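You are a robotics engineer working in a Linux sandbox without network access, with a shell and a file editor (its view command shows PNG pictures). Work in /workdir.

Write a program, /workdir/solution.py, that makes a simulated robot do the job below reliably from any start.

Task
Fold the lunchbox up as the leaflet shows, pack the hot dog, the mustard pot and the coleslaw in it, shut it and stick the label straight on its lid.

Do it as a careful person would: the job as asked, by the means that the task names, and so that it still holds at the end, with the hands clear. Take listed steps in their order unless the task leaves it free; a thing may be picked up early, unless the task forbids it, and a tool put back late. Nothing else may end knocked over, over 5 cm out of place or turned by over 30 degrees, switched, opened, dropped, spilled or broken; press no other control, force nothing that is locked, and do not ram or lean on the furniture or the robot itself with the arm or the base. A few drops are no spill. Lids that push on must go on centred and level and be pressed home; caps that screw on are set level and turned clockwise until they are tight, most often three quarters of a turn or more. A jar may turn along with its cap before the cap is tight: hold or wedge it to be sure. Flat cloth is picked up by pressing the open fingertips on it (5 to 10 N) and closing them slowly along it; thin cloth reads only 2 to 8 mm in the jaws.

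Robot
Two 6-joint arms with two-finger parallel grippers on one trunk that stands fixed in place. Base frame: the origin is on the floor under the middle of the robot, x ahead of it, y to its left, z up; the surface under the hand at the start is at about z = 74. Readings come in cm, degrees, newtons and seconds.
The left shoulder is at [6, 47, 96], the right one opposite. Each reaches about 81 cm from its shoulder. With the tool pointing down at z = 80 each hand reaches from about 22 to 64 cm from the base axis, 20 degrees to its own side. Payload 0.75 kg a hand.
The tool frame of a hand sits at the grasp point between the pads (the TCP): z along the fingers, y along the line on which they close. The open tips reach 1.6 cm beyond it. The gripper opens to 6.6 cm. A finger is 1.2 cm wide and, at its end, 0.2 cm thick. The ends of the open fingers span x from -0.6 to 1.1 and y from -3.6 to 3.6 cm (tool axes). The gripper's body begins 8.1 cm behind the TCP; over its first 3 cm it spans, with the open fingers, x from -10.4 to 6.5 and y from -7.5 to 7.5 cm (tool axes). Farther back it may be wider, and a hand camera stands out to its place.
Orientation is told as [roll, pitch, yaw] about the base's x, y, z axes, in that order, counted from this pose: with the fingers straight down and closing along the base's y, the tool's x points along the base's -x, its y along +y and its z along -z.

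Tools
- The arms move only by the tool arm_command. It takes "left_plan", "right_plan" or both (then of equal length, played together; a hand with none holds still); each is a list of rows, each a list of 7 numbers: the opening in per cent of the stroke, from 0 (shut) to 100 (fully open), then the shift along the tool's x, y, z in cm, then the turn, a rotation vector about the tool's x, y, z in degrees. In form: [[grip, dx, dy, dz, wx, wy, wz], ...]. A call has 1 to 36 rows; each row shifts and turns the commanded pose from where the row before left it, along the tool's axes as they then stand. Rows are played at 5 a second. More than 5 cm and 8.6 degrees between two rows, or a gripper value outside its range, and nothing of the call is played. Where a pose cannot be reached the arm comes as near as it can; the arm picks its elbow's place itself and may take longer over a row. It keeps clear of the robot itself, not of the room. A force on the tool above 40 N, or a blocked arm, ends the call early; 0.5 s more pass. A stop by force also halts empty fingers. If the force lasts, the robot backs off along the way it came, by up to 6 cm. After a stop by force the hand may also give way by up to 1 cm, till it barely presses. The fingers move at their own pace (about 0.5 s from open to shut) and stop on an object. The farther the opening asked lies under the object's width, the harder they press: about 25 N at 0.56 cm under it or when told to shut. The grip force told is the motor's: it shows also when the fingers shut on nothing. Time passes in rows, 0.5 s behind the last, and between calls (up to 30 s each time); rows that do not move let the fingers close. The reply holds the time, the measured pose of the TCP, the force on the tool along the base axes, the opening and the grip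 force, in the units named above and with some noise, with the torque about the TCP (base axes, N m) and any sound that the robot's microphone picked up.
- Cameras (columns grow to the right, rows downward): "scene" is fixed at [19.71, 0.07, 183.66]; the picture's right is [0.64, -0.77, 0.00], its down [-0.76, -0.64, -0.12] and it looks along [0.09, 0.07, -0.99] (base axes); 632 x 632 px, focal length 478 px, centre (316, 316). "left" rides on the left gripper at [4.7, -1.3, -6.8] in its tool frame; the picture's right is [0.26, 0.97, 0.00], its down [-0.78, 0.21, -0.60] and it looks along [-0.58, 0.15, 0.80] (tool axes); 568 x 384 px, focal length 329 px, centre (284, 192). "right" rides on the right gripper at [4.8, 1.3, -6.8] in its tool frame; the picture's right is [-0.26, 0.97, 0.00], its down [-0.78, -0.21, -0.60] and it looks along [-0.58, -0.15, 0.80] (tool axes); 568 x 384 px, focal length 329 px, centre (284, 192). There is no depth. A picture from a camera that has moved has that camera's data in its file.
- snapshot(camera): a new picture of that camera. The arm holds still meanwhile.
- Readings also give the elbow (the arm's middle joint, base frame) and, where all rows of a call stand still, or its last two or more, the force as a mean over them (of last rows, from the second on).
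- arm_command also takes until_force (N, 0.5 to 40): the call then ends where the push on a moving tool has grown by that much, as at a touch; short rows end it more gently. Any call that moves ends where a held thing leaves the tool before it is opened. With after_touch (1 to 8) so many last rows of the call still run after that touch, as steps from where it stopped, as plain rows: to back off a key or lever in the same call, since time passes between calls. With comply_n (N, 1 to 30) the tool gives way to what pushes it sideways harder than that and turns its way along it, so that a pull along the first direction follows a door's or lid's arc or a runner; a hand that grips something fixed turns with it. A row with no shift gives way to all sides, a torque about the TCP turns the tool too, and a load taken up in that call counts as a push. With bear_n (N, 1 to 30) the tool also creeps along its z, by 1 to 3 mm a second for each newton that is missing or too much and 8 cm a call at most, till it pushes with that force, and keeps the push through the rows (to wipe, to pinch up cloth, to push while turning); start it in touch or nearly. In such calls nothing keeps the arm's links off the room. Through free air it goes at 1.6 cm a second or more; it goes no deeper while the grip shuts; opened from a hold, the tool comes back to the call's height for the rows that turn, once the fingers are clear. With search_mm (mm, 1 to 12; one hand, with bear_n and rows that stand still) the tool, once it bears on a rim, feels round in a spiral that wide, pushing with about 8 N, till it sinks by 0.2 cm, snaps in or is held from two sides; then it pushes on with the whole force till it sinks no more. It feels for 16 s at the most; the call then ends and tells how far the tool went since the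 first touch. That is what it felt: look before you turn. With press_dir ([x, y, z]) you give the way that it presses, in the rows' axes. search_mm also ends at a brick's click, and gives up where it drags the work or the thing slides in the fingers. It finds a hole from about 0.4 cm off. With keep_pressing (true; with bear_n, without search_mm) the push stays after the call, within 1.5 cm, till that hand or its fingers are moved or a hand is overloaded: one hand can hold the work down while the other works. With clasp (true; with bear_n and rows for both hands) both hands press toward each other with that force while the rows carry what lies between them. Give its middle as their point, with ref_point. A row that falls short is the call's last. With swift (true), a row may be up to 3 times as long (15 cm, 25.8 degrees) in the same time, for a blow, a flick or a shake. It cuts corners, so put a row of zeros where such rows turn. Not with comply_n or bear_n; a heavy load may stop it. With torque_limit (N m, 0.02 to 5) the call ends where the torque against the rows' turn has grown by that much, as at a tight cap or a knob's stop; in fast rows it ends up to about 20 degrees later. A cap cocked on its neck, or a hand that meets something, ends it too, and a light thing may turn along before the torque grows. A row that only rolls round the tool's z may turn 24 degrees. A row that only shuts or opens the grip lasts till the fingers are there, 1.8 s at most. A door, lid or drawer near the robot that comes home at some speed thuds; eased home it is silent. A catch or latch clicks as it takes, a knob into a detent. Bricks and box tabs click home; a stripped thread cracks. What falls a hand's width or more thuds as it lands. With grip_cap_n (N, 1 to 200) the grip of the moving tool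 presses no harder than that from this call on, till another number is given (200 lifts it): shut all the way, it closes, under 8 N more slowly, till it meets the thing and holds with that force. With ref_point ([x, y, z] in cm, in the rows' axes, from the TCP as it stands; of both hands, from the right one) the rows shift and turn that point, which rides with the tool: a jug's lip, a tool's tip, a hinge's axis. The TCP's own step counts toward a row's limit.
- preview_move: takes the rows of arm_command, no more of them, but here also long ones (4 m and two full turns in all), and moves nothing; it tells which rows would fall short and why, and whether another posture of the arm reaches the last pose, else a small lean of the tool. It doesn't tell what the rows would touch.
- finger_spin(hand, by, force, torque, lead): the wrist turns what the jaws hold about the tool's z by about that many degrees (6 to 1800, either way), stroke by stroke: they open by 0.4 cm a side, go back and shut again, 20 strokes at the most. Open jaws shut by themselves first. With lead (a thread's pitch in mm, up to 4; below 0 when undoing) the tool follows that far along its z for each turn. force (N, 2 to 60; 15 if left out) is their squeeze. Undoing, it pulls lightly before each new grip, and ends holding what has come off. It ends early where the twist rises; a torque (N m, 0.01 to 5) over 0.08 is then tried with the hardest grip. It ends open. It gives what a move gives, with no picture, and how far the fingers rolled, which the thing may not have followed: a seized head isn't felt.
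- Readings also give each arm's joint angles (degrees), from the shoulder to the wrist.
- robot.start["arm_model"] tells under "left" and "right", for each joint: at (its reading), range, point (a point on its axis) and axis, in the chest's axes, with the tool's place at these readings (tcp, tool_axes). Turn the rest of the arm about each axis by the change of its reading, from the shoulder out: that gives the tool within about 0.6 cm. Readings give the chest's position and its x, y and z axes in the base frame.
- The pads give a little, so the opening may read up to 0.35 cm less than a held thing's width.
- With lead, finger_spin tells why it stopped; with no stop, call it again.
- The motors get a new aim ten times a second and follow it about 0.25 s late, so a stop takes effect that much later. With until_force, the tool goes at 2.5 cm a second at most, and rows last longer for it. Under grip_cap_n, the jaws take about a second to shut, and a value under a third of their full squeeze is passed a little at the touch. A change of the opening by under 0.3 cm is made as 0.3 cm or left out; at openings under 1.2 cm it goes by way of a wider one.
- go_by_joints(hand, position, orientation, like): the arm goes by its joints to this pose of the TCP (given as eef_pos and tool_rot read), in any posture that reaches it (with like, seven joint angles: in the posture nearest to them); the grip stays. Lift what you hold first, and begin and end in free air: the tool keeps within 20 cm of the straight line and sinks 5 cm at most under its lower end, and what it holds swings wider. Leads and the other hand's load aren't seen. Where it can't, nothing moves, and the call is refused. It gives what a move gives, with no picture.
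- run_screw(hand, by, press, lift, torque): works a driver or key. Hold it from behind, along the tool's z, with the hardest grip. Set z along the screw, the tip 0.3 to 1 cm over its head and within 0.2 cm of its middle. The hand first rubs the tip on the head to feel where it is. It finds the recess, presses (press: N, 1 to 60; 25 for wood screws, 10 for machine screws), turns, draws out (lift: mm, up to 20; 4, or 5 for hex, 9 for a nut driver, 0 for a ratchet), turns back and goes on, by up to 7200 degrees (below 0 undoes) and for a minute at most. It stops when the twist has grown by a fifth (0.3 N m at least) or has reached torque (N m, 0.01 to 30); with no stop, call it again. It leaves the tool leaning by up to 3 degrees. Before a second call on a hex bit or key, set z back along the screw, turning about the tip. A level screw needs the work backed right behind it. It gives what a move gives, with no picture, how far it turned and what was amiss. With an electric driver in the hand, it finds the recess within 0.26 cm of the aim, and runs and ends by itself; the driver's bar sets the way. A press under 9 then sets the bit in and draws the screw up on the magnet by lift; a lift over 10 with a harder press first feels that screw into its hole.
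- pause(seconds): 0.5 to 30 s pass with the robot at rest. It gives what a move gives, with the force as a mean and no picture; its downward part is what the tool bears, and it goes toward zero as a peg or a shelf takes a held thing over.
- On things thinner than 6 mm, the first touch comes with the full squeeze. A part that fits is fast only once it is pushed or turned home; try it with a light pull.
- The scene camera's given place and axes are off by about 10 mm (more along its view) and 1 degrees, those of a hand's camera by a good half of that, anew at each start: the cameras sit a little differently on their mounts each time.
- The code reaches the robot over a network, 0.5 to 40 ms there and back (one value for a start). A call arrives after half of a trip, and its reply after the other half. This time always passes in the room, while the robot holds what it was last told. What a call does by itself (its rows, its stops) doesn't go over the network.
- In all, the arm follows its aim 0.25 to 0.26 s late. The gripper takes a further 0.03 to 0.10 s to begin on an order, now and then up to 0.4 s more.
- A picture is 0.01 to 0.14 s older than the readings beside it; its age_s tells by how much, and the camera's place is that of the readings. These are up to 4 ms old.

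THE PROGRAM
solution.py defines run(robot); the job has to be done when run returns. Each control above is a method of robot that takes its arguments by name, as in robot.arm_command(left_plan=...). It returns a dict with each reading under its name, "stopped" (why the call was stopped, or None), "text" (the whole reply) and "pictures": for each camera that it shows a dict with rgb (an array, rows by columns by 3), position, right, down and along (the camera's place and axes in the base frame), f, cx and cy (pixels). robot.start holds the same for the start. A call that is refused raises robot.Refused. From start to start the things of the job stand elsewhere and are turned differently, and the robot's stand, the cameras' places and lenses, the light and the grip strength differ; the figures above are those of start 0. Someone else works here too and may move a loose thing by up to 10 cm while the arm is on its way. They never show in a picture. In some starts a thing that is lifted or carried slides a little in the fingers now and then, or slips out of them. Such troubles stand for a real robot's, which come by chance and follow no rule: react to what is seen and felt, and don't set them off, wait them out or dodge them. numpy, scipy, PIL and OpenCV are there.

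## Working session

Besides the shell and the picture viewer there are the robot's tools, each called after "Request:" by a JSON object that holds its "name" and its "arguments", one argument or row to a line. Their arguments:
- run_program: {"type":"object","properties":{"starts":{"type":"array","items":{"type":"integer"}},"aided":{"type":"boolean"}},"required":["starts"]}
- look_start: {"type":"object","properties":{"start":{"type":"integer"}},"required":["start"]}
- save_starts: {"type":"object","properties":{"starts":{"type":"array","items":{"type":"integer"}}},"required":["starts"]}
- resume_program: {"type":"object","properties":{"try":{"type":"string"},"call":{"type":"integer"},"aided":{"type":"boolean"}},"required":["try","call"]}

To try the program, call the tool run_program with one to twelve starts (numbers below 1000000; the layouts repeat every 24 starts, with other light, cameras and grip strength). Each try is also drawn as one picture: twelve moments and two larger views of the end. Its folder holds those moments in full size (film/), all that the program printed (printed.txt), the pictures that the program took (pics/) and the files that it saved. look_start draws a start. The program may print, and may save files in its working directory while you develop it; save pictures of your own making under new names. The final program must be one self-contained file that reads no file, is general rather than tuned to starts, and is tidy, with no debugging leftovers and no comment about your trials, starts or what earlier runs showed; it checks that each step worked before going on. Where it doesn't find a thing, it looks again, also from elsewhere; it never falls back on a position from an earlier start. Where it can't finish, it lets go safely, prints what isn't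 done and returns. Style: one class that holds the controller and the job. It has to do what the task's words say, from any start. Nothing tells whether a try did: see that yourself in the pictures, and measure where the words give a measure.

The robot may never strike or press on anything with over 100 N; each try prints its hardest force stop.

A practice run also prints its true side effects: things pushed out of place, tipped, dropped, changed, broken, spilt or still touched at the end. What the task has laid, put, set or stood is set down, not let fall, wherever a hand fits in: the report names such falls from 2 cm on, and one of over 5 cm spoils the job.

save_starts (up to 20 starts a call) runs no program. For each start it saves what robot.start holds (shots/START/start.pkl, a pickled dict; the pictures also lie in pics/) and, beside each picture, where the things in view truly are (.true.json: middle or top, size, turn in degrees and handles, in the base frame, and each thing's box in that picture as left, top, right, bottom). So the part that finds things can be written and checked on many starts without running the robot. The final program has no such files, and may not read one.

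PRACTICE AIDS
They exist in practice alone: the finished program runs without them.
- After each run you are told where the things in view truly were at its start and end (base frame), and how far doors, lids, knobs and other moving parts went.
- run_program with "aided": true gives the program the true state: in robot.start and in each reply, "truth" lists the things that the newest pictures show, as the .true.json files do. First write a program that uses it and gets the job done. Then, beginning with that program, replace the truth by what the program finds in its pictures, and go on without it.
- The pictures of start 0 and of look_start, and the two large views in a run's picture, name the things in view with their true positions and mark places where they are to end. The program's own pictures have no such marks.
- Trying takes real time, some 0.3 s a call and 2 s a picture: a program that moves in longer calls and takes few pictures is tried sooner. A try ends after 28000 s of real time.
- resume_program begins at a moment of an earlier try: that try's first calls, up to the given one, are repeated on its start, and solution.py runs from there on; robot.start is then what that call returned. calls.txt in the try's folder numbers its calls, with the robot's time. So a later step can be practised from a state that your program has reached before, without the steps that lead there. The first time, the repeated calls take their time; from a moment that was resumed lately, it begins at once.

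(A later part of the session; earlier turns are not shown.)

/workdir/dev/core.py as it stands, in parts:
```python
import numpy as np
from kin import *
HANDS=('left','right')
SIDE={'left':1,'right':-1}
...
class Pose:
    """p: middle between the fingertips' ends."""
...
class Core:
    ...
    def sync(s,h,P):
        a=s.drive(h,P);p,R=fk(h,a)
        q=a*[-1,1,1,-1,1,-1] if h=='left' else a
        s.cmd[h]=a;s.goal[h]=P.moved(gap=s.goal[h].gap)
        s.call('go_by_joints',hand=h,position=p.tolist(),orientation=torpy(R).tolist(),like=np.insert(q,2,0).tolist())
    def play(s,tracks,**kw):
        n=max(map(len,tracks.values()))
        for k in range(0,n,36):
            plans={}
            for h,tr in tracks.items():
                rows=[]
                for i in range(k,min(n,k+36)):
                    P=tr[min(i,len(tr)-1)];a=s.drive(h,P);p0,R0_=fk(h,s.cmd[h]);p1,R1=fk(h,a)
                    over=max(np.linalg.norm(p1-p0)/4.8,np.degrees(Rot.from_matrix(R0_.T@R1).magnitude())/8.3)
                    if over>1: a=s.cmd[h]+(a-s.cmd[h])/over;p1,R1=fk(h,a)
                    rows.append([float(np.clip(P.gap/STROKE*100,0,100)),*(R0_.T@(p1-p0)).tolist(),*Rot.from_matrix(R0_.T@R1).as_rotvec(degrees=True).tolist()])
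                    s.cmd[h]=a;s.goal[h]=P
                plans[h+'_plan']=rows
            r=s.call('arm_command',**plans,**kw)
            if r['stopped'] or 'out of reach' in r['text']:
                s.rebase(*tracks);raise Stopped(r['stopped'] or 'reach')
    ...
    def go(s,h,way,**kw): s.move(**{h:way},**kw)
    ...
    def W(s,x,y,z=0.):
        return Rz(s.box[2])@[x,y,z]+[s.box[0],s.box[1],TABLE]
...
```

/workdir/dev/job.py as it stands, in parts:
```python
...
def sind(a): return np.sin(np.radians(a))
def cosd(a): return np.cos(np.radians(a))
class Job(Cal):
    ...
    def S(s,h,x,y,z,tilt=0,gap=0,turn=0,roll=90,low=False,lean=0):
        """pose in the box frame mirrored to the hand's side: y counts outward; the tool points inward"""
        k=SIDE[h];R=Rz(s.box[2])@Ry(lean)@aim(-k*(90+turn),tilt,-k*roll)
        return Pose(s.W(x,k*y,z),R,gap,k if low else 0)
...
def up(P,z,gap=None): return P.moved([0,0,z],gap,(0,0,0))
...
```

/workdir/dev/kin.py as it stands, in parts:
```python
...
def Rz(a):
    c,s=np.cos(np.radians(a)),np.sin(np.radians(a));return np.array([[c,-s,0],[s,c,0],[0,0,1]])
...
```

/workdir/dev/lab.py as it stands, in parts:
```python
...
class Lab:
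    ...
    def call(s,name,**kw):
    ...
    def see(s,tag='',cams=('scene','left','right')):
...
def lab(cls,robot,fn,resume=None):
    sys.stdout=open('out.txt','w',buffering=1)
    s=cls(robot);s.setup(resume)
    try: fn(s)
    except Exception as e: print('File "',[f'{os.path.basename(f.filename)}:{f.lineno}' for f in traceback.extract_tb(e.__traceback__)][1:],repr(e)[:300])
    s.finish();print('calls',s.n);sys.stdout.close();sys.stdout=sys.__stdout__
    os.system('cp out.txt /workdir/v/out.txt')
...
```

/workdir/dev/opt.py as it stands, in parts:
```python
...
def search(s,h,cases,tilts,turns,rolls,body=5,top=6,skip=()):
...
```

Request:
{"name": "resume_program", "arguments": {
  "try": "058_start5",
  "call": 215,
  "aided": true
}}

```text
start 5: the program ran to its end; ended at 407 s after 30 calls; force stops 0; side effects: lunch box is still touched; lunch box right front ear is still touched; lunch box right back ear is still touched; lunch box right side is still touched; lunch box left inner is still touched; picture: runs/059_start5/film.png
truly, at the start (base frame, cm): lunchbox middle [28.4, 3.4, 74.1], turned -85.0 degrees; hot dog middle [28.0, 33.9, 75.8], turned -180.0 degrees; lunchbox inside top [28.8, 3.4, 74.3], turned -85.0 degrees; mustard pot middle [44.0, 47.1, 75.3], turned 131.0 degrees; coleslaw middle [42.8, 35.3, 75.7], turned 57.0 degrees; label middle [31.0, -33.8, 81.5], turned -111.0 degrees; lunchbox right outer wall middle [29.6, -10.1, 74.1], turned to 0.0 degrees (shut 90.0, open 0.0); lunchbox front wall middle [18.9, 2.6, 74.1], turned to 0.0 degrees (shut 90.0, open 0.0); lunchbox back wall middle [37.9, 4.2, 74.1], turned to -0.0 degrees (shut 90.0, open 0.0); lunchbox right wall top middle [29.9, -13.5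, 74.1], turned to 0.0 degrees (shut 90.0, open 0.0); lunchbox right front ear middle [20.1, -10.2, 74.1], turned to -0.0 degrees (shut 90.0, open 0.0); lunchbox right back ear middle [38.9, -8.6, 74.1], turned to 0.0 degrees (shut 90.0, open 0.0); lunchbox left inner wall middle [26.6, 23.7, 74.1], turned to 0.0 degrees (shut 90.0, open 0.0); lunchbox right inner wall middle [30.2, -16.9, 74.1], turned to 0.0 degrees (shut 90.0, open 0.0); lunchbox left back ear middle [36.7, 17.0, 74.1], turned to 0.0 degrees (shut 90.0, open 0.0); lunchbox left wall top middle [26.9, 20.3, 74.1], turned to 0.0 degrees (shut 90.0, open 0.0)
truly, at the end (base frame, cm): lunchbox middle [42.9, 4.9, 74.1], turned -89.0 degrees; hot dog middle [30.2, 44.8, 75.8], turned -180.0 degrees; lunchbox inside top [43.3, 4.9, 74.3], turned -89.0 degrees; mustard pot middle [44.0, 47.1, 75.3], turned 131.0 degrees; coleslaw middle [52.2, 44.5, 75.7], turned 58.0 degrees; label middle [31.0, -33.8, 81.5], turned -111.0 degrees; lunchbox right back ear middle [46.6, -5.2, 77.2], turned to 88.2 degrees (shut 90.0, open 0.0); lunchbox right outer wall middle [43.1, -8.6, 74.2], turned to 0.4 degrees (shut 90.0, open 0.0); lunchbox left inner wall middle [42.8, 11.9, 81.2], turned to 71.1 degrees (shut 90.0, open 0.0); lunchbox right front ear middle [39.1, -5.4, 77.5], turned to 86.0 degrees (shut 90.0, open 0.0); lunchbox left wall top middle [42.7, 15.1, 80.8], turned to 16.3 degrees (shut 90.0, open 0.0); lunchbox right wall top middle [43.1, -12.1, 74.2], turned to 0.7 degrees (shut 90.0, open 0.0); lunchbox front wall middle [36.1, 4.8, 77.3], turned to 83.2 degrees (shut 90.0, open 0.0); lunchbox lid middle [49.6, 5.0, 86.7], turned to -0.3 degrees (shut 90.0, open 0.0); lunchbox right inner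 wall middle [43.2, -15.5, 74.3], turned to 0.0 degrees (shut 90.0, open 0.0); lunchbox back wall middle [49.4, 5.0, 77.3], turned to 88.5 degrees (shut 90.0, open 0.0)
truly, parts that move: lunchbox right outer wall turns from 90 (shut) to 0 (open) degrees: 0 at the start, 0 to 0.7 on the way, 0.4 at the end; lunchbox front wall turns from 90 (shut) to 0 (open) degrees: 0 at the start, 0 to 92.1 on the way, 83.2 at the end; lunchbox back wall turns from 90 (shut) to 0 (open) degrees: -0 at the start, -0 to 88.7 on the way, 88.5 at the end; lunchbox right wall top turns from 90 (shut) to 0 (open) degrees: 0 at the start, 0 to 0.8 on the way, 0.7 at the end; lunchbox right front ear turns from 90 (shut) to 0 (open) degrees: -0 at the start, -0 to 88 on the way, 86 at the end; lunchbox right back ear turns from 90 (shut) to 0 (open) degrees: 0 at the start, 0 to 88.2 on the way, 88.2 at the end; lunchbox left inner wall turns from 90 (shut) to 0 (open) degrees: 0 at the start, -0.2 to 72.7 on the way, 71.1 at the end; lunchbox right inner wall turns from 90 (shut) to 0 (open) degrees: 0 at the start, 0 to 0 on the way, 0 at the end
```

```bash
cd /workdir; cat v/out.txt
```

```text
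[216] 365.0 R(2.0 -9.9 1.5) e(-2 -0 -3) F(9 14 -6) g3.0
[217] 366.4 R(2.0 -9.9 1.6) e(-2 0 -2) F(7 11 0) g0.2
[218] 368.5 R(2.0 -9.8 0.5) e(-2 1 2) F(-6 -5 29) g0.2
  (front~84)  SEE[220] : 42.6 4.9 74.1 y1 t0 B=88.6 lFE=84.8 lBE=80.4 rFE=86 rBE=88.1
  box [42.55  5.16  1.23] moved [ 0.48  0.33 -1.39]
[221] 376.5 L(-2.1 23.2 5.3) e(1 -1 1) F(-1 2 -7) g6.6
[222] 378.0 L(-0.8 23.8 6.1) e(2 -2 1) F(-1 0 -6) g6.6
[223] 379.8 L(-1.1 20.7 0.3) e(-1 -1 1) F(-4 2 10) g6.6
[224] 380.7 L(-0.9 21.5 0.1) e(1 6 -1) F(-4 11 13) g4.0
[225] 381.7 L(-0.9 21.5 0.1) e(1 7 -1) F(1 8 -0) g4.0
[226] 382.6 L(-0.9 21.5 0.3) e(1 10 -1) F(-11 16 0) g4.1
[227] 383.5 L(-0.8 21.5 0.8) e(2 10 -3) F(-1 13 -7) g4.1
[228] 384.5 L(-0.8 21.3 1.6) e(2 11 -3) F(-4 12 -6) g4.0
[229] 385.4 L(-0.8 20.9 3.1) e(2 10 -1) F(-5 12 -4) g4.0
[230] 386.8 L(-0.8 19.6 4.9) e(2 6 2) F(-6 9 -2) g4.0
PRY z0 -0.11 bite 0.61 [0.67 0.98 1.04 1.06 0.99 0.56]
[231] 387.9 L(-1.0 20.9 4.9) e(0 -2 1) F(11 -6 -4) g6.6
  (front~84)  SEE[233] p1: 42.8 4.9 74.2 y1 t0 B=88.7 lFE=84.8 lI=10.8 rFE=86.1 rBE=88.2
[234] 389.6 L(-1.1 20.5 0.3) e(-1 -1 1) F(2 0 12) g6.6
[235] 395.7 L(-1.0 20.9 0.2) e(-0 3 -0) F(-4 6 8) g4.4
[236] 396.6 L(-1.1 21.0 0.3) e(-1 4 -0) F(-0 7 -1) g4.2
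[237] 398.0 L(-0.9 20.5 2.0) e(1 11 -0) F(-7 14 -2) g4.1
[238] 399.3 L(-0.7 19.0 3.6) e(3 3 2) F(-2 5 -5) g3.9
[239] 400.7 L(-0.7 17.4 4.6) e(3 1 2) F(-1 4 -6) g3.9
PRY z0 -0.10 bite 0.75 [0.42 1.13 0.28 0.14]
  (back~89)  (front~84)  SEE[240] 60: 42.8 4.9 74.1 y1 t0 lFE=84.8 lBE=80.3 lO=2 lT=15.2 lI=52.2 rFE=86.1 rBE=88.2
[241] 402.5 L(-0.9 17.4 3.5) e(1 3 -1) F(-11 12 3) g0.2
[242] 404.8 L(-0.8 10.5 10.3) e(2 3 0) F(-11 11 0) g0.2
  (back~88)  (front~83)  SEE[243] O90: 42.9 4.9 74.2 y1 t0 lFE=89.4 lBE=89.5 lO=89 lI=3.4 rFE=86 rBE=88.2
[244] 407.4 L(-0.8 4.1 7.7) e(2 -2 4) F(1 1 6) g3.7
  (back~88)  SEE[245] T90: 42.9 4.9 74.1 y1 t0 F=83.2 lFE=89.8 lBE=89.8 lO=90.2 lT=16.3 lI=71 rFE=86 rBE=88.2
calls 245
```

```bash
cd /workdir; cat > solution.py <<'E'
import sys; sys.path.insert(0,'/workdir/dev')
from lab import *
def exp(s):
    h,o='left','right';X=-1
    def at(y,z,gap,tilt=0,finger=-1):
        P=s.S(h,X,y,z,tilt,roll=-90);return Pose(P.p,P.R,gap,-SIDE[h]*finger)
    s.go(h,[at(6.6,7.8,0,0,1),at(6.5,7.8,0,-5),at(6.6,7.8,6.6,-3),at(6.5,7.6,6.6,22)],speed=4)
    s.go(h,[at(6.3,7.2,4.5,22),at(7,6.2,3.3,16)],speed=4,hold=1);s.see('O90',[h])
    for z,g,t in((5.3,2.4,14),(4.9,2.2,6),(4.3,2.1,2),(3.3,1.6,1),(2.7,1.2,1),(2.,.7,1)):
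        s.go(h,at(10.55,z,g,t,1),speed=3,hold=1);s.see('',[h]);s.shots.pop()
    s.hold_ear(o,'F',1.3);s.see('',[h,o])
    s.go(h,at(10.55,.8,.7,1,1),speed=3,hold=1);s.see('',[h])
def run(robot): lab(Dev,robot,exp,('059_start5',245))
E
python3 dev/dry.py 5
```

```text
dry ok, 18 s, calls 267
```

Request:
{"name": "resume_program", "arguments": {
  "try": "059_start5",
  "call": 245,
  "aided": true
}}

```text
start 5: the program ran to its end; ended at 414 s after 4 calls; force stops 0; side effects: lunch box is still touched; lunch box right front ear is still touched; lunch box right back ear is still touched; lunch box right side is still touched; lunch box left side is still touched; lunch box left inner is still touched; picture: runs/060_start5/film.png
truly, at the start (base frame, cm): lunchbox middle [28.4, 3.4, 74.1], turned -85.0 degrees; hot dog middle [28.0, 33.9, 75.8], turned -180.0 degrees; lunchbox inside top [28.8, 3.4, 74.3], turned -85.0 degrees; mustard pot middle [44.0, 47.1, 75.3], turned 131.0 degrees; coleslaw middle [42.8, 35.3, 75.7], turned 57.0 degrees; label middle [31.0, -33.8, 81.5], turned -111.0 degrees; lunchbox right outer wall middle [29.6, -10.1, 74.1], turned to 0.0 degrees (shut 90.0, open 0.0); lunchbox front wall middle [18.9, 2.6, 74.1], turned to 0.0 degrees (shut 90.0, open 0.0); lunchbox back wall middle [37.9, 4.2, 74.1], turned to -0.0 degrees (shut 90.0, open 0.0); lunchbox right wall top middle [29.9, -13.5, 74.1], turned to 0.0 degrees (shut 90.0, open 0.0); lunchbox right front ear middle [20.1, -10.2, 74.1], turned to -0.0 degrees (shut 90.0, open 0.0); lunchbox right back ear middle [38.9, -8.6, 74.1], turned to 0.0 degrees (shut 90.0, open 0.0); lunchbox left inner wall middle [26.6, 23.7, 74.1], turned to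 0.0 degrees (shut 90.0, open 0.0); lunchbox right inner wall middle [30.2, -16.9, 74.1], turned to 0.0 degrees (shut 90.0, open 0.0); lunchbox left back ear middle [36.7, 17.0, 74.1], turned to 0.0 degrees (shut 90.0, open 0.0); lunchbox left wall top middle [26.9, 20.3, 74.1], turned to 0.0 degrees (shut 90.0, open 0.0)
truly, at the end (base frame, cm): lunchbox middle [42.9, 4.9, 74.1], turned -89.0 degrees; hot dog middle [30.2, 44.8, 75.8], turned -180.0 degrees; lunchbox inside top [43.3, 4.9, 74.3], turned -89.0 degrees; mustard pot middle [44.0, 47.1, 75.3], turned 131.0 degrees; coleslaw middle [52.2, 44.5, 75.7], turned 58.0 degrees; label middle [31.0, -33.8, 81.5], turned -111.0 degrees; lunchbox left wall top middle [42.8, 15.1, 80.8], turned to 12.3 degrees (shut 90.0, open 0.0); lunchbox left inner wall middle [42.8, 12.4, 79.5], turned to 108.7 degrees (shut 90.0, open 0.0); lunchbox right back ear middle [46.7, -5.2, 77.3], turned to 88.2 degrees (shut 90.0, open 0.0); lunchbox right outer wall middle [43.1, -8.6, 74.2], turned to 0.3 degrees (shut 90.0, open 0.0); lunchbox left outer wall middle [42.8, 15.2, 77.3], turned to 90.4 degrees (shut 90.0, open 0.0); lunchbox right front ear middle [39.1, -5.4, 77.5], turned to 86.0 degrees (shut 90.0, open 0.0); lunchbox right wall top middle [43.1, -12.1, 74.2], turned to 0.7 degrees (shut 90.0, open 0.0); lunchbox left lid wing middle [49.5, 16.5, 86.8], turned to 0.6 degrees (shut 90.0, open 0.0); lunchbox right inner wall middle [43.2, -15.5, 74.3], turned to -0.0 degrees (shut 90.0, open 0.0); lunchbox front wall middle [36.1, 4.8, 77.3], turned to 83.1 degrees (shut 90.0, open 0.0)
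truly, parts that move: lunchbox right outer wall turns from 90 (shut) to 0 (open) degrees: 0 at the start, 0 to 0.7 on the way, 0.3 at the end; lunchbox front wall turns from 90 (shut) to 0 (open) degrees: 0 at the start, 0 to 91.3 on the way, 83.1 at the end; lunchbox back wall turns from 90 (shut) to 0 (open) degrees: -0 at the start, -0 to 88.7 on the way, 88.6 at the end; lunchbox right wall top turns from 90 (shut) to 0 (open) degrees: 0 at the start, 0 to 0.8 on the way, 0.7 at the end; lunchbox right front ear turns from 90 (shut) to 0 (open) degrees: -0 at the start, -0 to 86.1 on the way, 86 at the end; lunchbox right back ear turns from 90 (shut) to 0 (open) degrees: 0 at the start, 0 to 88.2 on the way, 88.2 at the end; lunchbox left inner wall turns from 90 (shut) to 0 (open) degrees: 0 at the start, -0.2 to 108.7 on the way, 108.7 at the end; lunchbox right inner wall turns from 90 (shut) to 0 (open) degrees: 0 at the start, 0 to 0 on the way, -0 at the end
```

```bash
cd /workdir; cat v/out.txt
```

```text
[246] 411.2 L(-1.0 9.5 6.6) e(0 -2 3) F(9 -9 -2) g6.6
[247] 412.8 L(-0.7 8.9 6.0) e(3 2 3) F(-13 15 8) g3.4
  (back~88)  (front~83)  SEE[248] O90: 42.9 4.9 74.1 y1 t0 lFE=90.5 lBE=90.6 lO=90.4 lT=14.5 lI=89.1 rFE=86 rBE=88.2
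[249] 414.5 L(-0.7 9.4 5.8) e(3 2 2) F(-2 2 -0) g2.3
   !! stopped in row 3 (left hand): the held thing left the tool; the commanded pose is now the measured one
File " ['solution.py:10', 'core.py:86', 'core.py:85', 'lab.py:81', 'core.py:72'] Stopped('stopped in row 3 (left hand): the held thing left the tool; the commanded pose is now the measured one')
calls 249
```

```bash
cd /workdir; python3 - <<'E'
s=open('dev/core.py').read()
s=s.replace("""            if r['stopped'] or 'out of reach'""","""            if r['stopped'] and 'left the tool' in r['stopped']:
                i=k+int(re.search(r'row (\\d+)',r['stopped']).group(1))-1
                for h,tr in tracks.items(): s.sync(h,tr[min(i,len(tr)-1)])
                return s.play({h:tr[min(i,len(tr)-1):] for h,tr in tracks.items()},**kw)
            if r['stopped'] or 'out of reach'""").replace('import numpy as np','import re\nimport numpy as np')
open('dev/core.py','w').write(s)
E
python3 dev/dry.py 5
```

```text
dry ok, 18 s, calls 267
```

Request:
{"name": "resume_program", "arguments": {
  "try": "059_start5",
  "call": 245,
  "aided": true
}}

```text
start 5: the program ran to its end; ended at 420 s after 12 calls; force stops 1, the hardest at 40 N; side effects: lunch box is still touched; lunch box right front ear is still touched; lunch box right back ear is still touched; lunch box left roll is still touched; lunch box left inner is still touched; picture: runs/061_start5/film.png
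truly, at the start (base frame, cm): lunchbox middle [28.4, 3.4, 74.1], turned -85.0 degrees; hot dog middle [28.0, 33.9, 75.8], turned -180.0 degrees; lunchbox inside top [28.8, 3.4, 74.3], turned -85.0 degrees; mustard pot middle [44.0, 47.1, 75.3], turned 131.0 degrees; coleslaw middle [42.8, 35.3, 75.7], turned 57.0 degrees; label middle [31.0, -33.8, 81.5], turned -111.0 degrees; lunchbox right outer wall middle [29.6, -10.1, 74.1], turned to 0.0 degrees (shut 90.0, open 0.0); lunchbox front wall middle [18.9, 2.6, 74.1], turned to 0.0 degrees (shut 90.0, open 0.0); lunchbox back wall middle [37.9, 4.2, 74.1], turned to -0.0 degrees (shut 90.0, open 0.0); lunchbox right wall top middle [29.9, -13.5, 74.1], turned to 0.0 degrees (shut 90.0, open 0.0); lunchbox right front ear middle [20.1, -10.2, 74.1], turned to -0.0 degrees (shut 90.0, open 0.0); lunchbox right back ear middle [38.9, -8.6, 74.1], turned to 0.0 degrees (shut 90.0, open 0.0); lunchbox left inner wall middle [26.6, 23.7, 74.1], turned to 0.0 degrees (shut 90.0, open 0.0); lunchbox right inner wall middle [30.2, -16.9, 74.1], turned to 0.0 degrees (shut 90.0, open 0.0); lunchbox left back ear middle [36.7, 17.0, 74.1], turned to 0.0 degrees (shut 90.0, open 0.0); lunchbox left wall top middle [26.9, 20.3, 74.1], turned to 0.0 degrees (shut 90.0, open 0.0)
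truly, at the end (base frame, cm): lunchbox middle [43.5, 4.2, 74.1], turned -90.0 degrees; hot dog middle [30.2, 44.8, 75.8], turned -180.0 degrees; lunchbox inside top [43.9, 4.2, 74.3], turned -90.0 degrees; mustard pot middle [44.0, 47.1, 75.3], turned 131.0 degrees; coleslaw middle [52.2, 44.5, 75.7], turned 58.0 degrees; label middle [31.0, -33.8, 81.5], turned -111.0 degrees; lunchbox left inner wall middle [43.5, 13.7, 84.1], turned to 10.7 degrees (shut 90.0, open 0.0); lunchbox left wall top middle [43.5, 14.5, 80.8], turned to 2.9 degrees (shut 90.0, open 0.0); lunchbox right back ear middle [47.2, -5.7, 77.3], turned to 90.0 degrees (shut 90.0, open 0.0); lunchbox right outer wall middle [43.5, -9.3, 74.2], turned to 0.2 degrees (shut 90.0, open 0.0); lunchbox right front ear middle [39.6, -5.9, 77.5], turned to 87.7 degrees (shut 90.0, open 0.0); lunchbox left outer wall middle [43.5, 14.6, 77.3], turned to 90.4 degrees (shut 90.0, open 0.0); lunchbox right wall top middle [43.5, -12.7, 74.2], turned to 0.7 degrees (shut 90.0, open 0.0); lunchbox left lid wing middle [50.3, 15.8, 86.8], turned to 0.6 degrees (shut 90.0, open 0.0); lunchbox right inner wall middle [43.5, -16.2, 74.2], turned to -0.0 degrees (shut 90.0, open 0.0); lunchbox back wall middle [50.0, 4.3, 77.3], turned to 88.1 degrees (shut 90.0, open 0.0)
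truly, parts that move: lunchbox right outer wall turns from 90 (shut) to 0 (open) degrees: 0 at the start, 0 to 0.4 on the way, 0.2 at the end; lunchbox front wall turns from 90 (shut) to 0 (open) degrees: 0 at the start, 0 to 83.2 on the way, 82.8 at the end; lunchbox back wall turns from 90 (shut) to 0 (open) degrees: -0 at the start, -0 to 88.5 on the way, 88.1 at the end; lunchbox right wall top turns from 90 (shut) to 0 (open) degrees: 0 at the start, 0 to 0.7 on the way, 0.7 at the end; lunchbox right front ear turns from 90 (shut) to 0 (open) degrees: -0 at the start, -0 to 87.7 on the way, 87.7 at the end; lunchbox right back ear turns from 90 (shut) to 0 (open) degrees: 0 at the start, 0 to 90 on the way, 90 at the end; lunchbox left inner wall turns from 90 (shut) to 0 (open) degrees: 0 at the start, 0 to 71 on the way, 10.7 at the end; lunchbox right inner wall turns from 90 (shut) to 0 (open) degrees: 0 at the start, 0 to 0 on the way, -0 at the end
```

```bash
cd /workdir; tail -n +4 v/out.txt
```

```text
[249] 414.6 L(-0.2 8.7 7.6) e(8 0 18) F(-9 15 22) g3.1
  (front~83)  SEE[250] O90: 43.2 4.7 74.1 y0 t0 B=88.2 lO=90.7 lT=5.7 lI=10 rFE=85.9 rBE=88.3
[251] 416.3 L(-0.2 8.9 7.4) e(8 -4 18) F(-4 8 18) g2.4
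  (front~83)  SEE[252] : 43.3 4.5 74.1 y0 t0 B=88.1 lO=90.5 lT=2.8 lI=8.3 rFE=86.8 rBE=89.1
[253] 417.4 L(-0.1 9.0 7.2) e(9 -3 22) F(-12 13 21) g2.1
  (front~83)  SEE[254] : 43.3 4.5 74.1 y0 t0 B=88.1 lO=90.5 lT=3.1 lI=12.5 rFE=86.8 rBE=89
[255] 418.6 L(-0.1 8.9 7.1) e(9 -5 28) F(-16 18 28) g2.2
  (front~83)  SEE[256] : 43.3 4.5 74.1 y0 t0 B=88.1 lO=90.5 lT=5.7 lI=14.6 rFE=86.7 rBE=89
[257] 419.7 L(0.0 9.1 7.1) e(10 -5 38) F(-2 2 4) g1.4
   !! stopped in row 3 (left hand): the force on the tool passed its limit at 40 N (the readings are from after the stop); the commanded pose is now the measured one
File " ['solution.py:10', 'core.py:91', 'core.py:90', 'lab.py:81', 'core.py:77'] Stopped('stopped in row 3 (left hand): the force on the tool passed its limit at 40 N (the readings are from after the stop); the commanded pose is now the measured one')
calls 257
```

```bash
cd /workdir; head -n 4 v/out.txt; sed -n '246,249p' runs/061_start5/calls.txt | cut -c1-300
```

```text
[246] 411.2 L(-0.8 9.2 8.0) e(2 -4 17) F(2 -2 13) g6.6
[247] 413.0 L(-0.4 8.8 7.6) e(6 1 19) F(1 2 2) g3.1
   !! stopped in row 5 (left hand): the held thing left the tool; the commanded pose is now the measured one
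[249] 414.6 L(-0.2 8.7 7.6) e(8 0 18) F(-9 15 22) g3.1
246 411.2 s arm_command
247 413.0 s arm_command
248 413.8 s go_by_joints
249 414.6 s arm_command
```

```bash
cd /workdir; python3 - <<'E'
s=open('solution.py').read().split('\n')
s[6:8]=["    s.sync(h,at(10.55,5.3,2.4,14,1))"]
open('solution.py','w').write('\n'.join(s).replace("'059_start5',245","'060_start5',249"))
E
python3 dev/dry.py 5
```

```text
dry ok, 13 s, calls 269
```

Request:
{"name": "resume_program", "arguments": {
  "try": "060_start5",
  "call": 249,
  "aided": true
}}

```text
start 5: the program ran to its end; ended at 431 s after 20 calls; force stops 0; side effects: lunch box left side is still touched; lunch box left inner is still touched; lunch box right front ear is still touched; picture: runs/062_start5/film.png
truly, at the start (base frame, cm): lunchbox middle [28.4, 3.4, 74.1], turned -85.0 degrees; hot dog middle [28.0, 33.9, 75.8], turned -180.0 degrees; lunchbox inside top [28.8, 3.4, 74.3], turned -85.0 degrees; mustard pot middle [44.0, 47.1, 75.3], turned 131.0 degrees; coleslaw middle [42.8, 35.3, 75.7], turned 57.0 degrees; label middle [31.0, -33.8, 81.5], turned -111.0 degrees; lunchbox right outer wall middle [29.6, -10.1, 74.1], turned to 0.0 degrees (shut 90.0, open 0.0); lunchbox front wall middle [18.9, 2.6, 74.1], turned to 0.0 degrees (shut 90.0, open 0.0); lunchbox back wall middle [37.9, 4.2, 74.1], turned to -0.0 degrees (shut 90.0, open 0.0); lunchbox right wall top middle [29.9, -13.5, 74.1], turned to 0.0 degrees (shut 90.0, open 0.0); lunchbox right front ear middle [20.1, -10.2, 74.1], turned to -0.0 degrees (shut 90.0, open 0.0); lunchbox right back ear middle [38.9, -8.6, 74.1], turned to 0.0 degrees (shut 90.0, open 0.0); lunchbox left inner wall middle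 [26.6, 23.7, 74.1], turned to 0.0 degrees (shut 90.0, open 0.0); lunchbox right inner wall middle [30.2, -16.9, 74.1], turned to 0.0 degrees (shut 90.0, open 0.0); lunchbox left back ear middle [36.7, 17.0, 74.1], turned to 0.0 degrees (shut 90.0, open 0.0); lunchbox left wall top middle [26.9, 20.3, 74.1], turned to 0.0 degrees (shut 90.0, open 0.0)
truly, at the end (base frame, cm): lunchbox middle [43.1, 4.6, 74.1], turned -89.0 degrees; hot dog middle [30.2, 44.8, 75.8], turned -180.0 degrees; lunchbox inside top [43.5, 4.6, 74.3], turned -89.0 degrees; mustard pot middle [44.0, 47.1, 75.3], turned 131.0 degrees; coleslaw middle [52.2, 44.5, 75.7], turned 58.0 degrees; label middle [31.0, -33.8, 81.5], turned -111.0 degrees; lunchbox left outer wall middle [43.0, 14.9, 77.3], turned to 90.4 degrees (shut 90.0, open 0.0); lunchbox left inner wall middle [43.0, 14.3, 77.7], turned to 119.0 degrees (shut 90.0, open 0.0); lunchbox left wall top middle [43.0, 14.6, 80.6], turned to 60.6 degrees (shut 90.0, open 0.0); lunchbox right front ear middle [37.4, -8.1, 77.3], turned to 18.5 degrees (shut 90.0, open 0.0); lunchbox right outer wall middle [43.2, -8.9, 74.2], turned to 0.1 degrees (shut 90.0, open 0.0); lunchbox right back ear middle [46.8, -5.8, 77.3], turned to 81.3 degrees (shut 90.0, open 0.0); lunchbox right wall top middle [43.2, -12.4, 74.2], turned to 0.7 degrees (shut 90.0, open 0.0); lunchbox front wall middle [36.3, 4.6, 77.3], turned to 83.6 degrees (shut 90.0, open 0.0); lunchbox right inner wall middle [43.3, -15.8, 74.2], turned to -0.0 degrees (shut 90.0, open 0.0); lunchbox left lid wing middle [49.8, 16.2, 86.8], turned to 0.6 degrees (shut 90.0, open 0.0)
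truly, parts that move: lunchbox right outer wall turns from 90 (shut) to 0 (open) degrees: 0 at the start, 0 to 0.4 on the way, 0.1 at the end; lunchbox front wall turns from 90 (shut) to 0 (open) degrees: 0 at the start, 0 to 83.6 on the way, 83.6 at the end; lunchbox back wall turns from 90 (shut) to 0 (open) degrees: -0 at the start, -0 to 88.5 on the way, 88.2 at the end; lunchbox right wall top turns from 90 (shut) to 0 (open) degrees: 0 at the start, 0 to 0.7 on the way, 0.7 at the end; lunchbox right front ear turns from 90 (shut) to 0 (open) degrees: -0 at the start, -0 to 87 on the way, 18.5 at the end; lunchbox right back ear turns from 90 (shut) to 0 (open) degrees: 0 at the start, 0 to 89.1 on the way, 81.3 at the end; lunchbox left inner wall turns from 90 (shut) to 0 (open) degrees: 0 at the start, 0 to 134.3 on the way, 119 at the end; lunchbox right inner wall turns from 90 (shut) to 0 (open) degrees: 0 at the start, 0 to 0 on the way, -0 at the end
```

```bash
cd /workdir; cat v/out.txt
```

```text
[251] 416.2 L(-0.7 9.4 5.8) e(3 1 2) F(-0 5 8) g2.3
  (back~88)  SEE[252] : 42.9 4.8 74.1 y1 t0 F=83.1 lO=90.4 lT=12.3 lI=109 rFE=86 rBE=88.2
[253] 417.9 L(-0.8 9.4 5.3) e(2 1 3) F(-9 11 4) g2.0
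  (back~88)  SEE[254] : 43.0 4.7 74.1 y1 t0 F=83.1 lO=90.4 lT=10.9 lI=127 rFE=86.4 rBE=88.5
[255] 419.1 L(-0.8 9.4 4.7) e(2 0 4) F(-10 12 6) g2.0
  (back~88)  SEE[256] : 43.0 4.7 74.1 y1 t0 F=83.1 lO=90.4 lT=12.7 lI=134 rFE=86.4 rBE=88.5
[257] 420.5 L(-0.6 9.4 4.4) e(4 -3 11) F(-13 13 16) g1.8
  (back~88)  SEE[258] : 43.1 4.6 74.1 y1 t0 F=83.2 lO=90.4 lT=22.7 lI=132 rFE=86.9 rBE=89
[259] 422.2 L(-0.5 9.6 3.7) e(5 -2 10) F(3 -2 15) g1.3
  (back~88)  SEE[260] : 43.1 4.6 74.1 y1 t0 F=83.5 lO=90.4 lT=45 lI=126 rFE=87 rBE=89.1
[261] 423.4 L(-0.5 9.8 3.2) e(5 -3 12) F(0 -1 19) g1.0
  (back~88)  SEE[262] : 43.1 4.6 74.2 y1 t0 F=83.6 lO=90.4 lT=54.7 lI=122 rFE=86.9 rBE=89
[263] 425.7 R(-0.1 -8.7 5.4) e(11 12 41) F(9 13 -6) g3.0
[264] 427.1 R(-0.2 -8.7 5.4) e(10 12 41) F(6 9 -6) g0.0
[265] 429.1 R(-0.6 -9.1 2.5) e(6 8 22) F(-0 -0 10) g0.0
  (back~88)  SEE[267] : 43.1 4.6 74.1 y1 t0 F=83.6 lO=90.4 lT=60.7 lI=119 rFE=41.8 rBE=81.4
[268] 430.6 L(-0.5 9.8 1.9) e(5 -3 11) F(1 -1 16) g0.9
  (back~88)  SEE[269] : 43.1 4.6 74.1 y1 t0 F=83.6 lO=90.4 lT=60.6 lI=119 rFE=18.5 rBE=81.3
calls 269
```

```bash
cd /workdir; cat > solution.py <<'E'
import sys; sys.path.insert(0,'/workdir/dev')
from lab import *
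def exp(s):
    h,o='left','right';X=-1
    def at(y,z,gap,tilt=0,finger=-1):
        P=s.S(h,X,y,z,tilt,roll=-90);return Pose(P.p,P.R,gap,-SIDE[h]*finger)
    s.sync(o,up(s.goal[o],.3))
    s.hold_ear(o,'F',1.5);s.see('',[h,o])
    s.go(h,at(10.55,.8,.7,1,1),speed=3,hold=1);s.see('',[h])
    s.go(h,at(10.55,.8,1.1,1,1),speed=3,hold=3);s.see('',[h])
    s.go(h,at(10.55,.5,.5,1,1),speed=3,hold=3);s.see('',[h])
def run(robot): lab(Dev,robot,exp,('062_start5',262))
E
python3 dev/dry.py 5
```

```text
dry ok, 9 s, calls 274
```

Request:
{"name": "resume_program", "arguments": {
  "try": "062_start5",
  "call": 262,
  "aided": true
}}

```text
start 5: the program ran to its end; ended at 430 s after 4 calls; force stops 1, the hardest at 40 N; side effects: lunch box right front ear is still touched; lunch box left side is still touched; lunch box left inner is still touched; lunch box front is still touched; picture: runs/063_start5/film.png
truly, at the start (base frame, cm): lunchbox middle [28.4, 3.4, 74.1], turned -85.0 degrees; hot dog middle [28.0, 33.9, 75.8], turned -180.0 degrees; lunchbox inside top [28.8, 3.4, 74.3], turned -85.0 degrees; mustard pot middle [44.0, 47.1, 75.3], turned 131.0 degrees; coleslaw middle [42.8, 35.3, 75.7], turned 57.0 degrees; label middle [31.0, -33.8, 81.5], turned -111.0 degrees; lunchbox right outer wall middle [29.6, -10.1, 74.1], turned to 0.0 degrees (shut 90.0, open 0.0); lunchbox front wall middle [18.9, 2.6, 74.1], turned to 0.0 degrees (shut 90.0, open 0.0); lunchbox back wall middle [37.9, 4.2, 74.1], turned to -0.0 degrees (shut 90.0, open 0.0); lunchbox right wall top middle [29.9, -13.5, 74.1], turned to 0.0 degrees (shut 90.0, open 0.0); lunchbox right front ear middle [20.1, -10.2, 74.1], turned to -0.0 degrees (shut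 90.0, open 0.0); lunchbox right back ear middle [38.9, -8.6, 74.1], turned to 0.0 degrees (shut 90.0, open 0.0); lunchbox left inner wall middle [26.6, 23.7, 74.1], turned to 0.0 degrees (shut 90.0, open 0.0); lunchbox right inner wall middle [30.2, -16.9, 74.1], turned to 0.0 degrees (shut 90.0, open 0.0); lunchbox left back ear middle [36.7, 17.0, 74.1], turned to 0.0 degrees (shut 90.0, open 0.0); lunchbox left wall top middle [26.9, 20.3, 74.1], turned to 0.0 degrees (shut 90.0, open 0.0)
truly, at the end (base frame, cm): lunchbox middle [43.1, 4.7, 74.1], turned -89.0 degrees; hot dog middle [30.2, 44.8, 75.8], turned -180.0 degrees; lunchbox inside top [43.5, 4.7, 74.3], turned -89.0 degrees; mustard pot middle [44.0, 47.1, 75.3], turned 131.0 degrees; coleslaw middle [52.2, 44.5, 75.7], turned 58.0 degrees; label middle [31.0, -33.8, 81.5], turned -111.0 degrees; lunchbox right front ear middle [39.3, -5.2, 77.5], turned to 92.7 degrees (shut 90.0, open 0.0); lunchbox left inner wall middle [43.0, 14.4, 77.7], turned to 118.8 degrees (shut 90.0, open 0.0); lunchbox left outer wall middle [43.0, 15.0, 77.3], turned to 90.4 degrees (shut 90.0, open 0.0); lunchbox left wall top middle [43.0, 14.6, 80.6], turned to 60.8 degrees (shut 90.0, open 0.0); lunchbox right outer wall middle [43.2, -8.8, 74.2], turned to 0.3 degrees (shut 90.0, open 0.0); lunchbox right back ear middle [46.9, -5.7, 77.3], turned to 81.5 degrees (shut 90.0, open 0.0); lunchbox right wall top middle [43.3, -12.3, 74.2], turned to 0.7 degrees (shut 90.0, open 0.0); lunchbox front wall middle [36.4, 4.6, 77.3], turned to 83.8 degrees (shut 90.0, open 0.0); lunchbox right inner wall middle [43.3, -15.7, 74.2], turned to -0.0 degrees (shut 90.0, open 0.0); lunchbox left lid wing middle [49.8, 16.3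, 86.8], turned to 0.6 degrees (shut 90.0, open 0.0)
truly, parts that move: lunchbox right outer wall turns from 90 (shut) to 0 (open) degrees: 0 at the start, 0 to 0.4 on the way, 0.3 at the end; lunchbox front wall turns from 90 (shut) to 0 (open) degrees: 0 at the start, 0 to 83.8 on the way, 83.8 at the end; lunchbox back wall turns from 90 (shut) to 0 (open) degrees: -0 at the start, -0 to 88.5 on the way, 88.1 at the end; lunchbox right wall top turns from 90 (shut) to 0 (open) degrees: 0 at the start, 0 to 0.7 on the way, 0.7 at the end; lunchbox right front ear turns from 90 (shut) to 0 (open) degrees: -0 at the start, -0 to 92.7 on the way, 92.7 at the end; lunchbox right back ear turns from 90 (shut) to 0 (open) degrees: 0 at the start, 0 to 89.1 on the way, 81.5 at the end; lunchbox left inner wall turns from 90 (shut) to 0 (open) degrees: 0 at the start, 0 to 134.3 on the way, 118.8 at the end; lunchbox right inner wall turns from 90 (shut) to 0 (open) degrees: 0 at the start, 0 to 0 on the way, -0 at the end
```

```bash
cd /workdir; cat v/out.txt
```

```text
[264] 425.9 R(-1.2 -10.0 1.4) e(-0 -1 -1) F(9 14 -6) g3.0
[265] 427.3 R(-1.2 -10.0 1.4) e(-0 -1 -1) F(6 8 -1) g0.2
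[266] 429.5 R(-1.1 -9.9 1.4) e(1 0 11) F(-0 -1 5) g0.2
   !! stopped in row 8 (right hand): the force on the tool passed its limit at 40 N (the readings are from after the stop); the commanded pose is now the measured one
File " ['solution.py:8', 'job.py:178', 'core.py:91', 'core.py:90', 'lab.py:81', 'core.py:77'] Stopped('stopped in row 8 (right hand): the force on the tool passed its limit at 40 N (the readings are from after the stop); the commanded pose is now the measured one')
calls 266
```

```bash
cd /workdir; grep -h "SEE.* F=1[34]" runs/0*/out.txt | cut -c1-100; grep -h "SEE.* B=1[234]" runs/0*/out.txt | cut -c1-100; cat runs/037_start5/solution.py; head -9 runs/037_start5/out.txt
```

```text
  SEE[111] 140: 41.9 6.3 74.1 y2 t0 F=136 B=59.1 lFE=-2.8 rFE=-2.8
  SEE[114] : 42.1 6.3 74.1 y1 t0 F=142 B=58.8 lFE=-13.9 rFE=-13.9
  SEE[113] held: 42.3 6.3 74.1 y0 t0 F=140 B=58.5 lFE=-9.9 rFE=-9.9
  SEE[119] held: 42.4 6.3 74.1 y0 t0 F=140 B=58.2 lFE=-10.8 rFE=-10.8
  SEE[125] held: 42.6 6.3 74.1 y-1 t0 F=141 B=57.9 lFE=-12.7 rFE=-12.7
  SEE[132] held: 42.8 6.2 74.1 y-2 t0 F=140 B=57.5 lFE=-10.4 rFE=-10.4
import sys; sys.path.insert(0,'/workdir/dev')
from lab import *
def exp(s):
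    h,o='left','right';R=s.goal[h].R;u=Rz(s.box[2])[:,0];low=-np.sign(R[:,1]@u)
    at=lambda r,z,gap=3.8:Pose(s.W(-6.4,3,z)-u*r,R,gap,low)
    arc=lambda t:at(5*cosd(t)+.2*sind(t),5*sind(t)+.15-.2*cosd(t))
    s.go(h,arc(146).moved(push=u*6),speed=4);s.call('pause',seconds=12);s.see('',['scene']);s.shots.pop()
    s.go(h,[arc(120),arc(100),at(3,4.4),at(3,8)],speed=5)
    Q=s.pin(o,-1,6.5,25,turn=-15,roll=-100,N=22)
    s.move(left=Pose(s.W(-8,22,12),R,3.8),right=[up(s.goal[o],1),up(s.goal[o],9).moved([-6,-6,0])])
    s.swing(right=up(Q,9).moved([-4,-6,0]));s.go(o,[up(Q,1),up(Q,0),Q]);s.truebox('walls')
    s.ears(h);s.truebox('ears',['scene',h])
def run(robot): lab(Dev,robot,exp,('036_start5',111))
[112] 206.1 L(-0.8 2.5 3.6) e(-4 -5 2) F(-13 4 8) g4.0
  SEE[114] : 42.1 6.3 74.1 y1 t0 F=142 B=58.8 lFE=-13.9 rFE=-13.9
[115] 221.9 L(-7.5 2.7 8.3) e(-0 -2 1) F(-2 3 -7) g3.8
[116] 225.2 L(-8.0 21.9 12.0) e(-0 -1 0) F(8 -6 -2) g3.8 R(-5.8 -11.9 9.2) e(0 -0 -1) F(8 9 -5) g0.0
[117] 233.0 R(-5.1 -12.4 9.2) e(1 0 0) F(2 -0 -6) g0.0
[118] 234.2 R(-5.1 -12.3 9.4) e(0 1 1) F(2 0 -5) g0.0
[119] 236.9 R(-1.0 -6.5 0.3) e(-0 0 0) F(-6 -10 26) g0.0
  SEE[120] walls: 41.7 6.0 74.1 y1 t0 F=83.9 B=59.4
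  box [41.66  6.3   1.65] moved [-0.19 -0.23 -0.07]
```

```bash
cd /workdir; python3 - <<'E'
s=open('dev/core.py').read()
s=s.replace("for h,tr in tracks.items(): s.sync(h,tr[min(i,len(tr)-1)])","for h in HANDS: s.sync(h,tracks[h][min(i,len(tracks[h])-1)] if h in tracks else s.goal[h])")
open('dev/core.py','w').write(s)
E
cat > solution.py <<'E'
import sys; sys.path.insert(0,'/workdir/dev')
from lab import *
def exp(s):
    h,o='left','right';R=s.goal[h].R;u=Rz(s.box[2])[:,0];low=-np.sign(R[:,1]@u)
    at=lambda r,z,gap=3.8:Pose(s.W(-6.4,3,z)-u*r,R,gap,low)
    arc=lambda t:at(5*cosd(t)+.2*sind(t),5*sind(t)+.15-.2*cosd(t))
    for t in(148,154,160,166):
        s.go(h,arc(t),speed=4);s.see('',['scene',h]);s.shots=[]
    s.go(h,[arc(120),arc(100),arc(80),arc(70)],speed=5,hold=5);s.see('',['scene',h])
    s.call('pause',seconds=5);s.see('',['scene',h])
def run(robot): lab(Dev,robot,exp,('036_start5',111))
E
python3 dev/dry.py 5
```

```text
dry ok, 6 s, calls 129
```

Request:
{"name": "resume_program", "arguments": {
  "try": "036_start5",
  "call": 111,
  "aided": true
}}

```text
start 5: the program ran to its end; ended at 218 s after 18 calls; force stops 0; side effects: lunch box is still touched; picture: runs/064_start5/film.png
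truly, at the start (base frame, cm): lunchbox middle [28.4, 3.4, 74.1], turned -85.0 degrees; hot dog middle [28.0, 33.9, 75.8], turned -180.0 degrees; lunchbox inside top [28.8, 3.4, 74.3], turned -85.0 degrees; mustard pot middle [44.0, 47.1, 75.3], turned 131.0 degrees; coleslaw middle [42.8, 35.3, 75.7], turned 57.0 degrees; label middle [31.0, -33.8, 81.5], turned -111.0 degrees; lunchbox right outer wall middle [29.6, -10.1, 74.1], turned to 0.0 degrees (shut 90.0, open 0.0); lunchbox front wall middle [18.9, 2.6, 74.1], turned to 0.0 degrees (shut 90.0, open 0.0); lunchbox back wall middle [37.9, 4.2, 74.1], turned to -0.0 degrees (shut 90.0, open 0.0); lunchbox right wall top middle [29.9, -13.5, 74.1], turned to 0.0 degrees (shut 90.0, open 0.0); lunchbox right front ear middle [20.1, -10.2, 74.1], turned to -0.0 degrees (shut 90.0, open 0.0); lunchbox right back ear middle [38.9, -8.6, 74.1], turned to 0.0 degrees (shut 90.0, open 0.0); lunchbox left inner wall middle [26.6, 23.7, 74.1], turned to 0.0 degrees (shut 90.0, open 0.0); lunchbox right inner wall middle [30.2, -16.9, 74.1], turned to 0.0 degrees (shut 90.0, open 0.0); lunchbox left back ear middle [36.7, 17.0, 74.1], turned to 0.0 degrees (shut 90.0, open 0.0); lunchbox left wall top middle [26.9, 20.3, 74.1], turned to 0.0 degrees (shut 90.0, open 0.0)
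truly, at the end (base frame, cm): lunchbox middle [42.0, 6.2, 74.1], turned -89.0 degrees; hot dog middle [30.2, 44.8, 75.8], turned -180.0 degrees; lunchbox inside top [42.4, 6.2, 74.3], turned -89.0 degrees; mustard pot middle [44.0, 47.1, 75.3], turned 131.0 degrees; coleslaw middle [52.2, 44.5, 75.7], turned 58.0 degrees; label middle [31.0, -33.8, 81.5], turned -111.0 degrees; lunchbox front wall middle [35.2, 6.1, 77.2], turned to 82.0 degrees (shut 90.0, open 0.0); lunchbox right outer wall middle [42.3, -7.3, 74.1], turned to 0.0 degrees (shut 90.0, open 0.0); lunchbox right back ear middle [50.3, -6.5, 76.7], turned to -0.9 degrees (shut 90.0, open 0.0); lunchbox right wall top middle [42.4, -10.8, 74.2], turned to 1.0 degrees (shut 90.0, open 0.0); lunchbox back wall middle [50.1, 6.4, 76.9], turned to 58.7 degrees (shut 90.0, open 0.0); lunchbox right front ear middle [34.9, -6.7, 77.1], turned to -12.2 degrees (shut 90.0, open 0.0); lunchbox left front ear middle [34.2, 18.8, 77.0], turned to -15.0 degrees (shut 90.0, open 0.0); lunchbox right inner wall middle [42.5, -14.2, 74.2], turned to 0.0 degrees (shut 90.0, open 0.0); lunchbox left outer wall middle [41.8, 19.7, 74.2], turned to 0.0 degrees (shut 90.0, open 0.0); lunchbox right lid wing middle [55.3, -5.1, 84.9], turned to -1.5 degrees (shut 90.0, open 0.0)
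truly, parts that move: lunchbox right outer wall turns from 90 (shut) to 0 (open) degrees: 0 at the start, -0.1 to 2.5 on the way, 0 at the end; lunchbox front wall turns from 90 (shut) to 0 (open) degrees: 0 at the start, 0 to 149.5 on the way, 82 at the end; lunchbox back wall turns from 90 (shut) to 0 (open) degrees: -0 at the start, -0 to 82.1 on the way, 58.7 at the end; lunchbox right wall top turns from 90 (shut) to 0 (open) degrees: 0 at the start, 0 to 1.1 on the way, 1 at the end; lunchbox right front ear turns from 90 (shut) to 0 (open) degrees: -0 at the start, -32.8 to 2.1 on the way, -12.2 at the end; lunchbox right back ear turns from 90 (shut) to 0 (open) degrees: 0 at the start, -5.7 to 0.8 on the way, -0.9 at the end; lunchbox left inner wall turns from 90 (shut) to 0 (open) degrees: 0 at the start, 0 to 0 on the way, -0 at the end; lunchbox right inner wall turns from 90 (shut) to 0 (open) degrees: 0 at the start, 0 to 0 on the way, 0 at the end
```

```bash
cd /workdir; cat v/out.txt
```

```text
[112] 205.9 L(-0.9 2.4 3.6) e(-6 -5 3) F(-16 11 10) g3.9
  SEE[114] : 41.9 6.3 74.1 y2 t0 F=140 B=59.1 lFE=-9.3 rFE=-9.3
[115] 206.9 L(-0.6 2.4 3.2) e(-6 -5 5) F(-18 16 13) g4.0
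  SEE[117] : 41.9 6.3 74.1 y2 t0 F=145 B=59.1 lFE=-20.9 rFE=-20.8
[118] 207.7 L(-0.4 2.4 3.1) e(-6 -5 8) F(-18 16 16) g4.0
  SEE[120] : 41.9 6.2 74.1 y2 t0 F=147 B=59.1 lFE=-27.9 rFE=-26.9
[121] 208.6 L(-0.2 2.4 2.9) e(-6 -5 11) F(-20 17 20) g4.1
  SEE[123] : 42.0 6.2 74.1 y1 t0 F=150 B=58.9 lFE=-36.4 rFE=-32.8
[124] 212.0 L(-6.3 2.8 5.1) e(-0 -1 0) F(8 -11 -4) g3.9
  SEE[126] : 42.0 6.2 74.1 y1 t0 F=82 B=58.7 lFE=-15 rFE=-12.2
  SEE[129] : 42.0 6.2 74.1 y1 t0 F=82 B=58.7 lFE=-15 rFE=-12.2
calls 129
```

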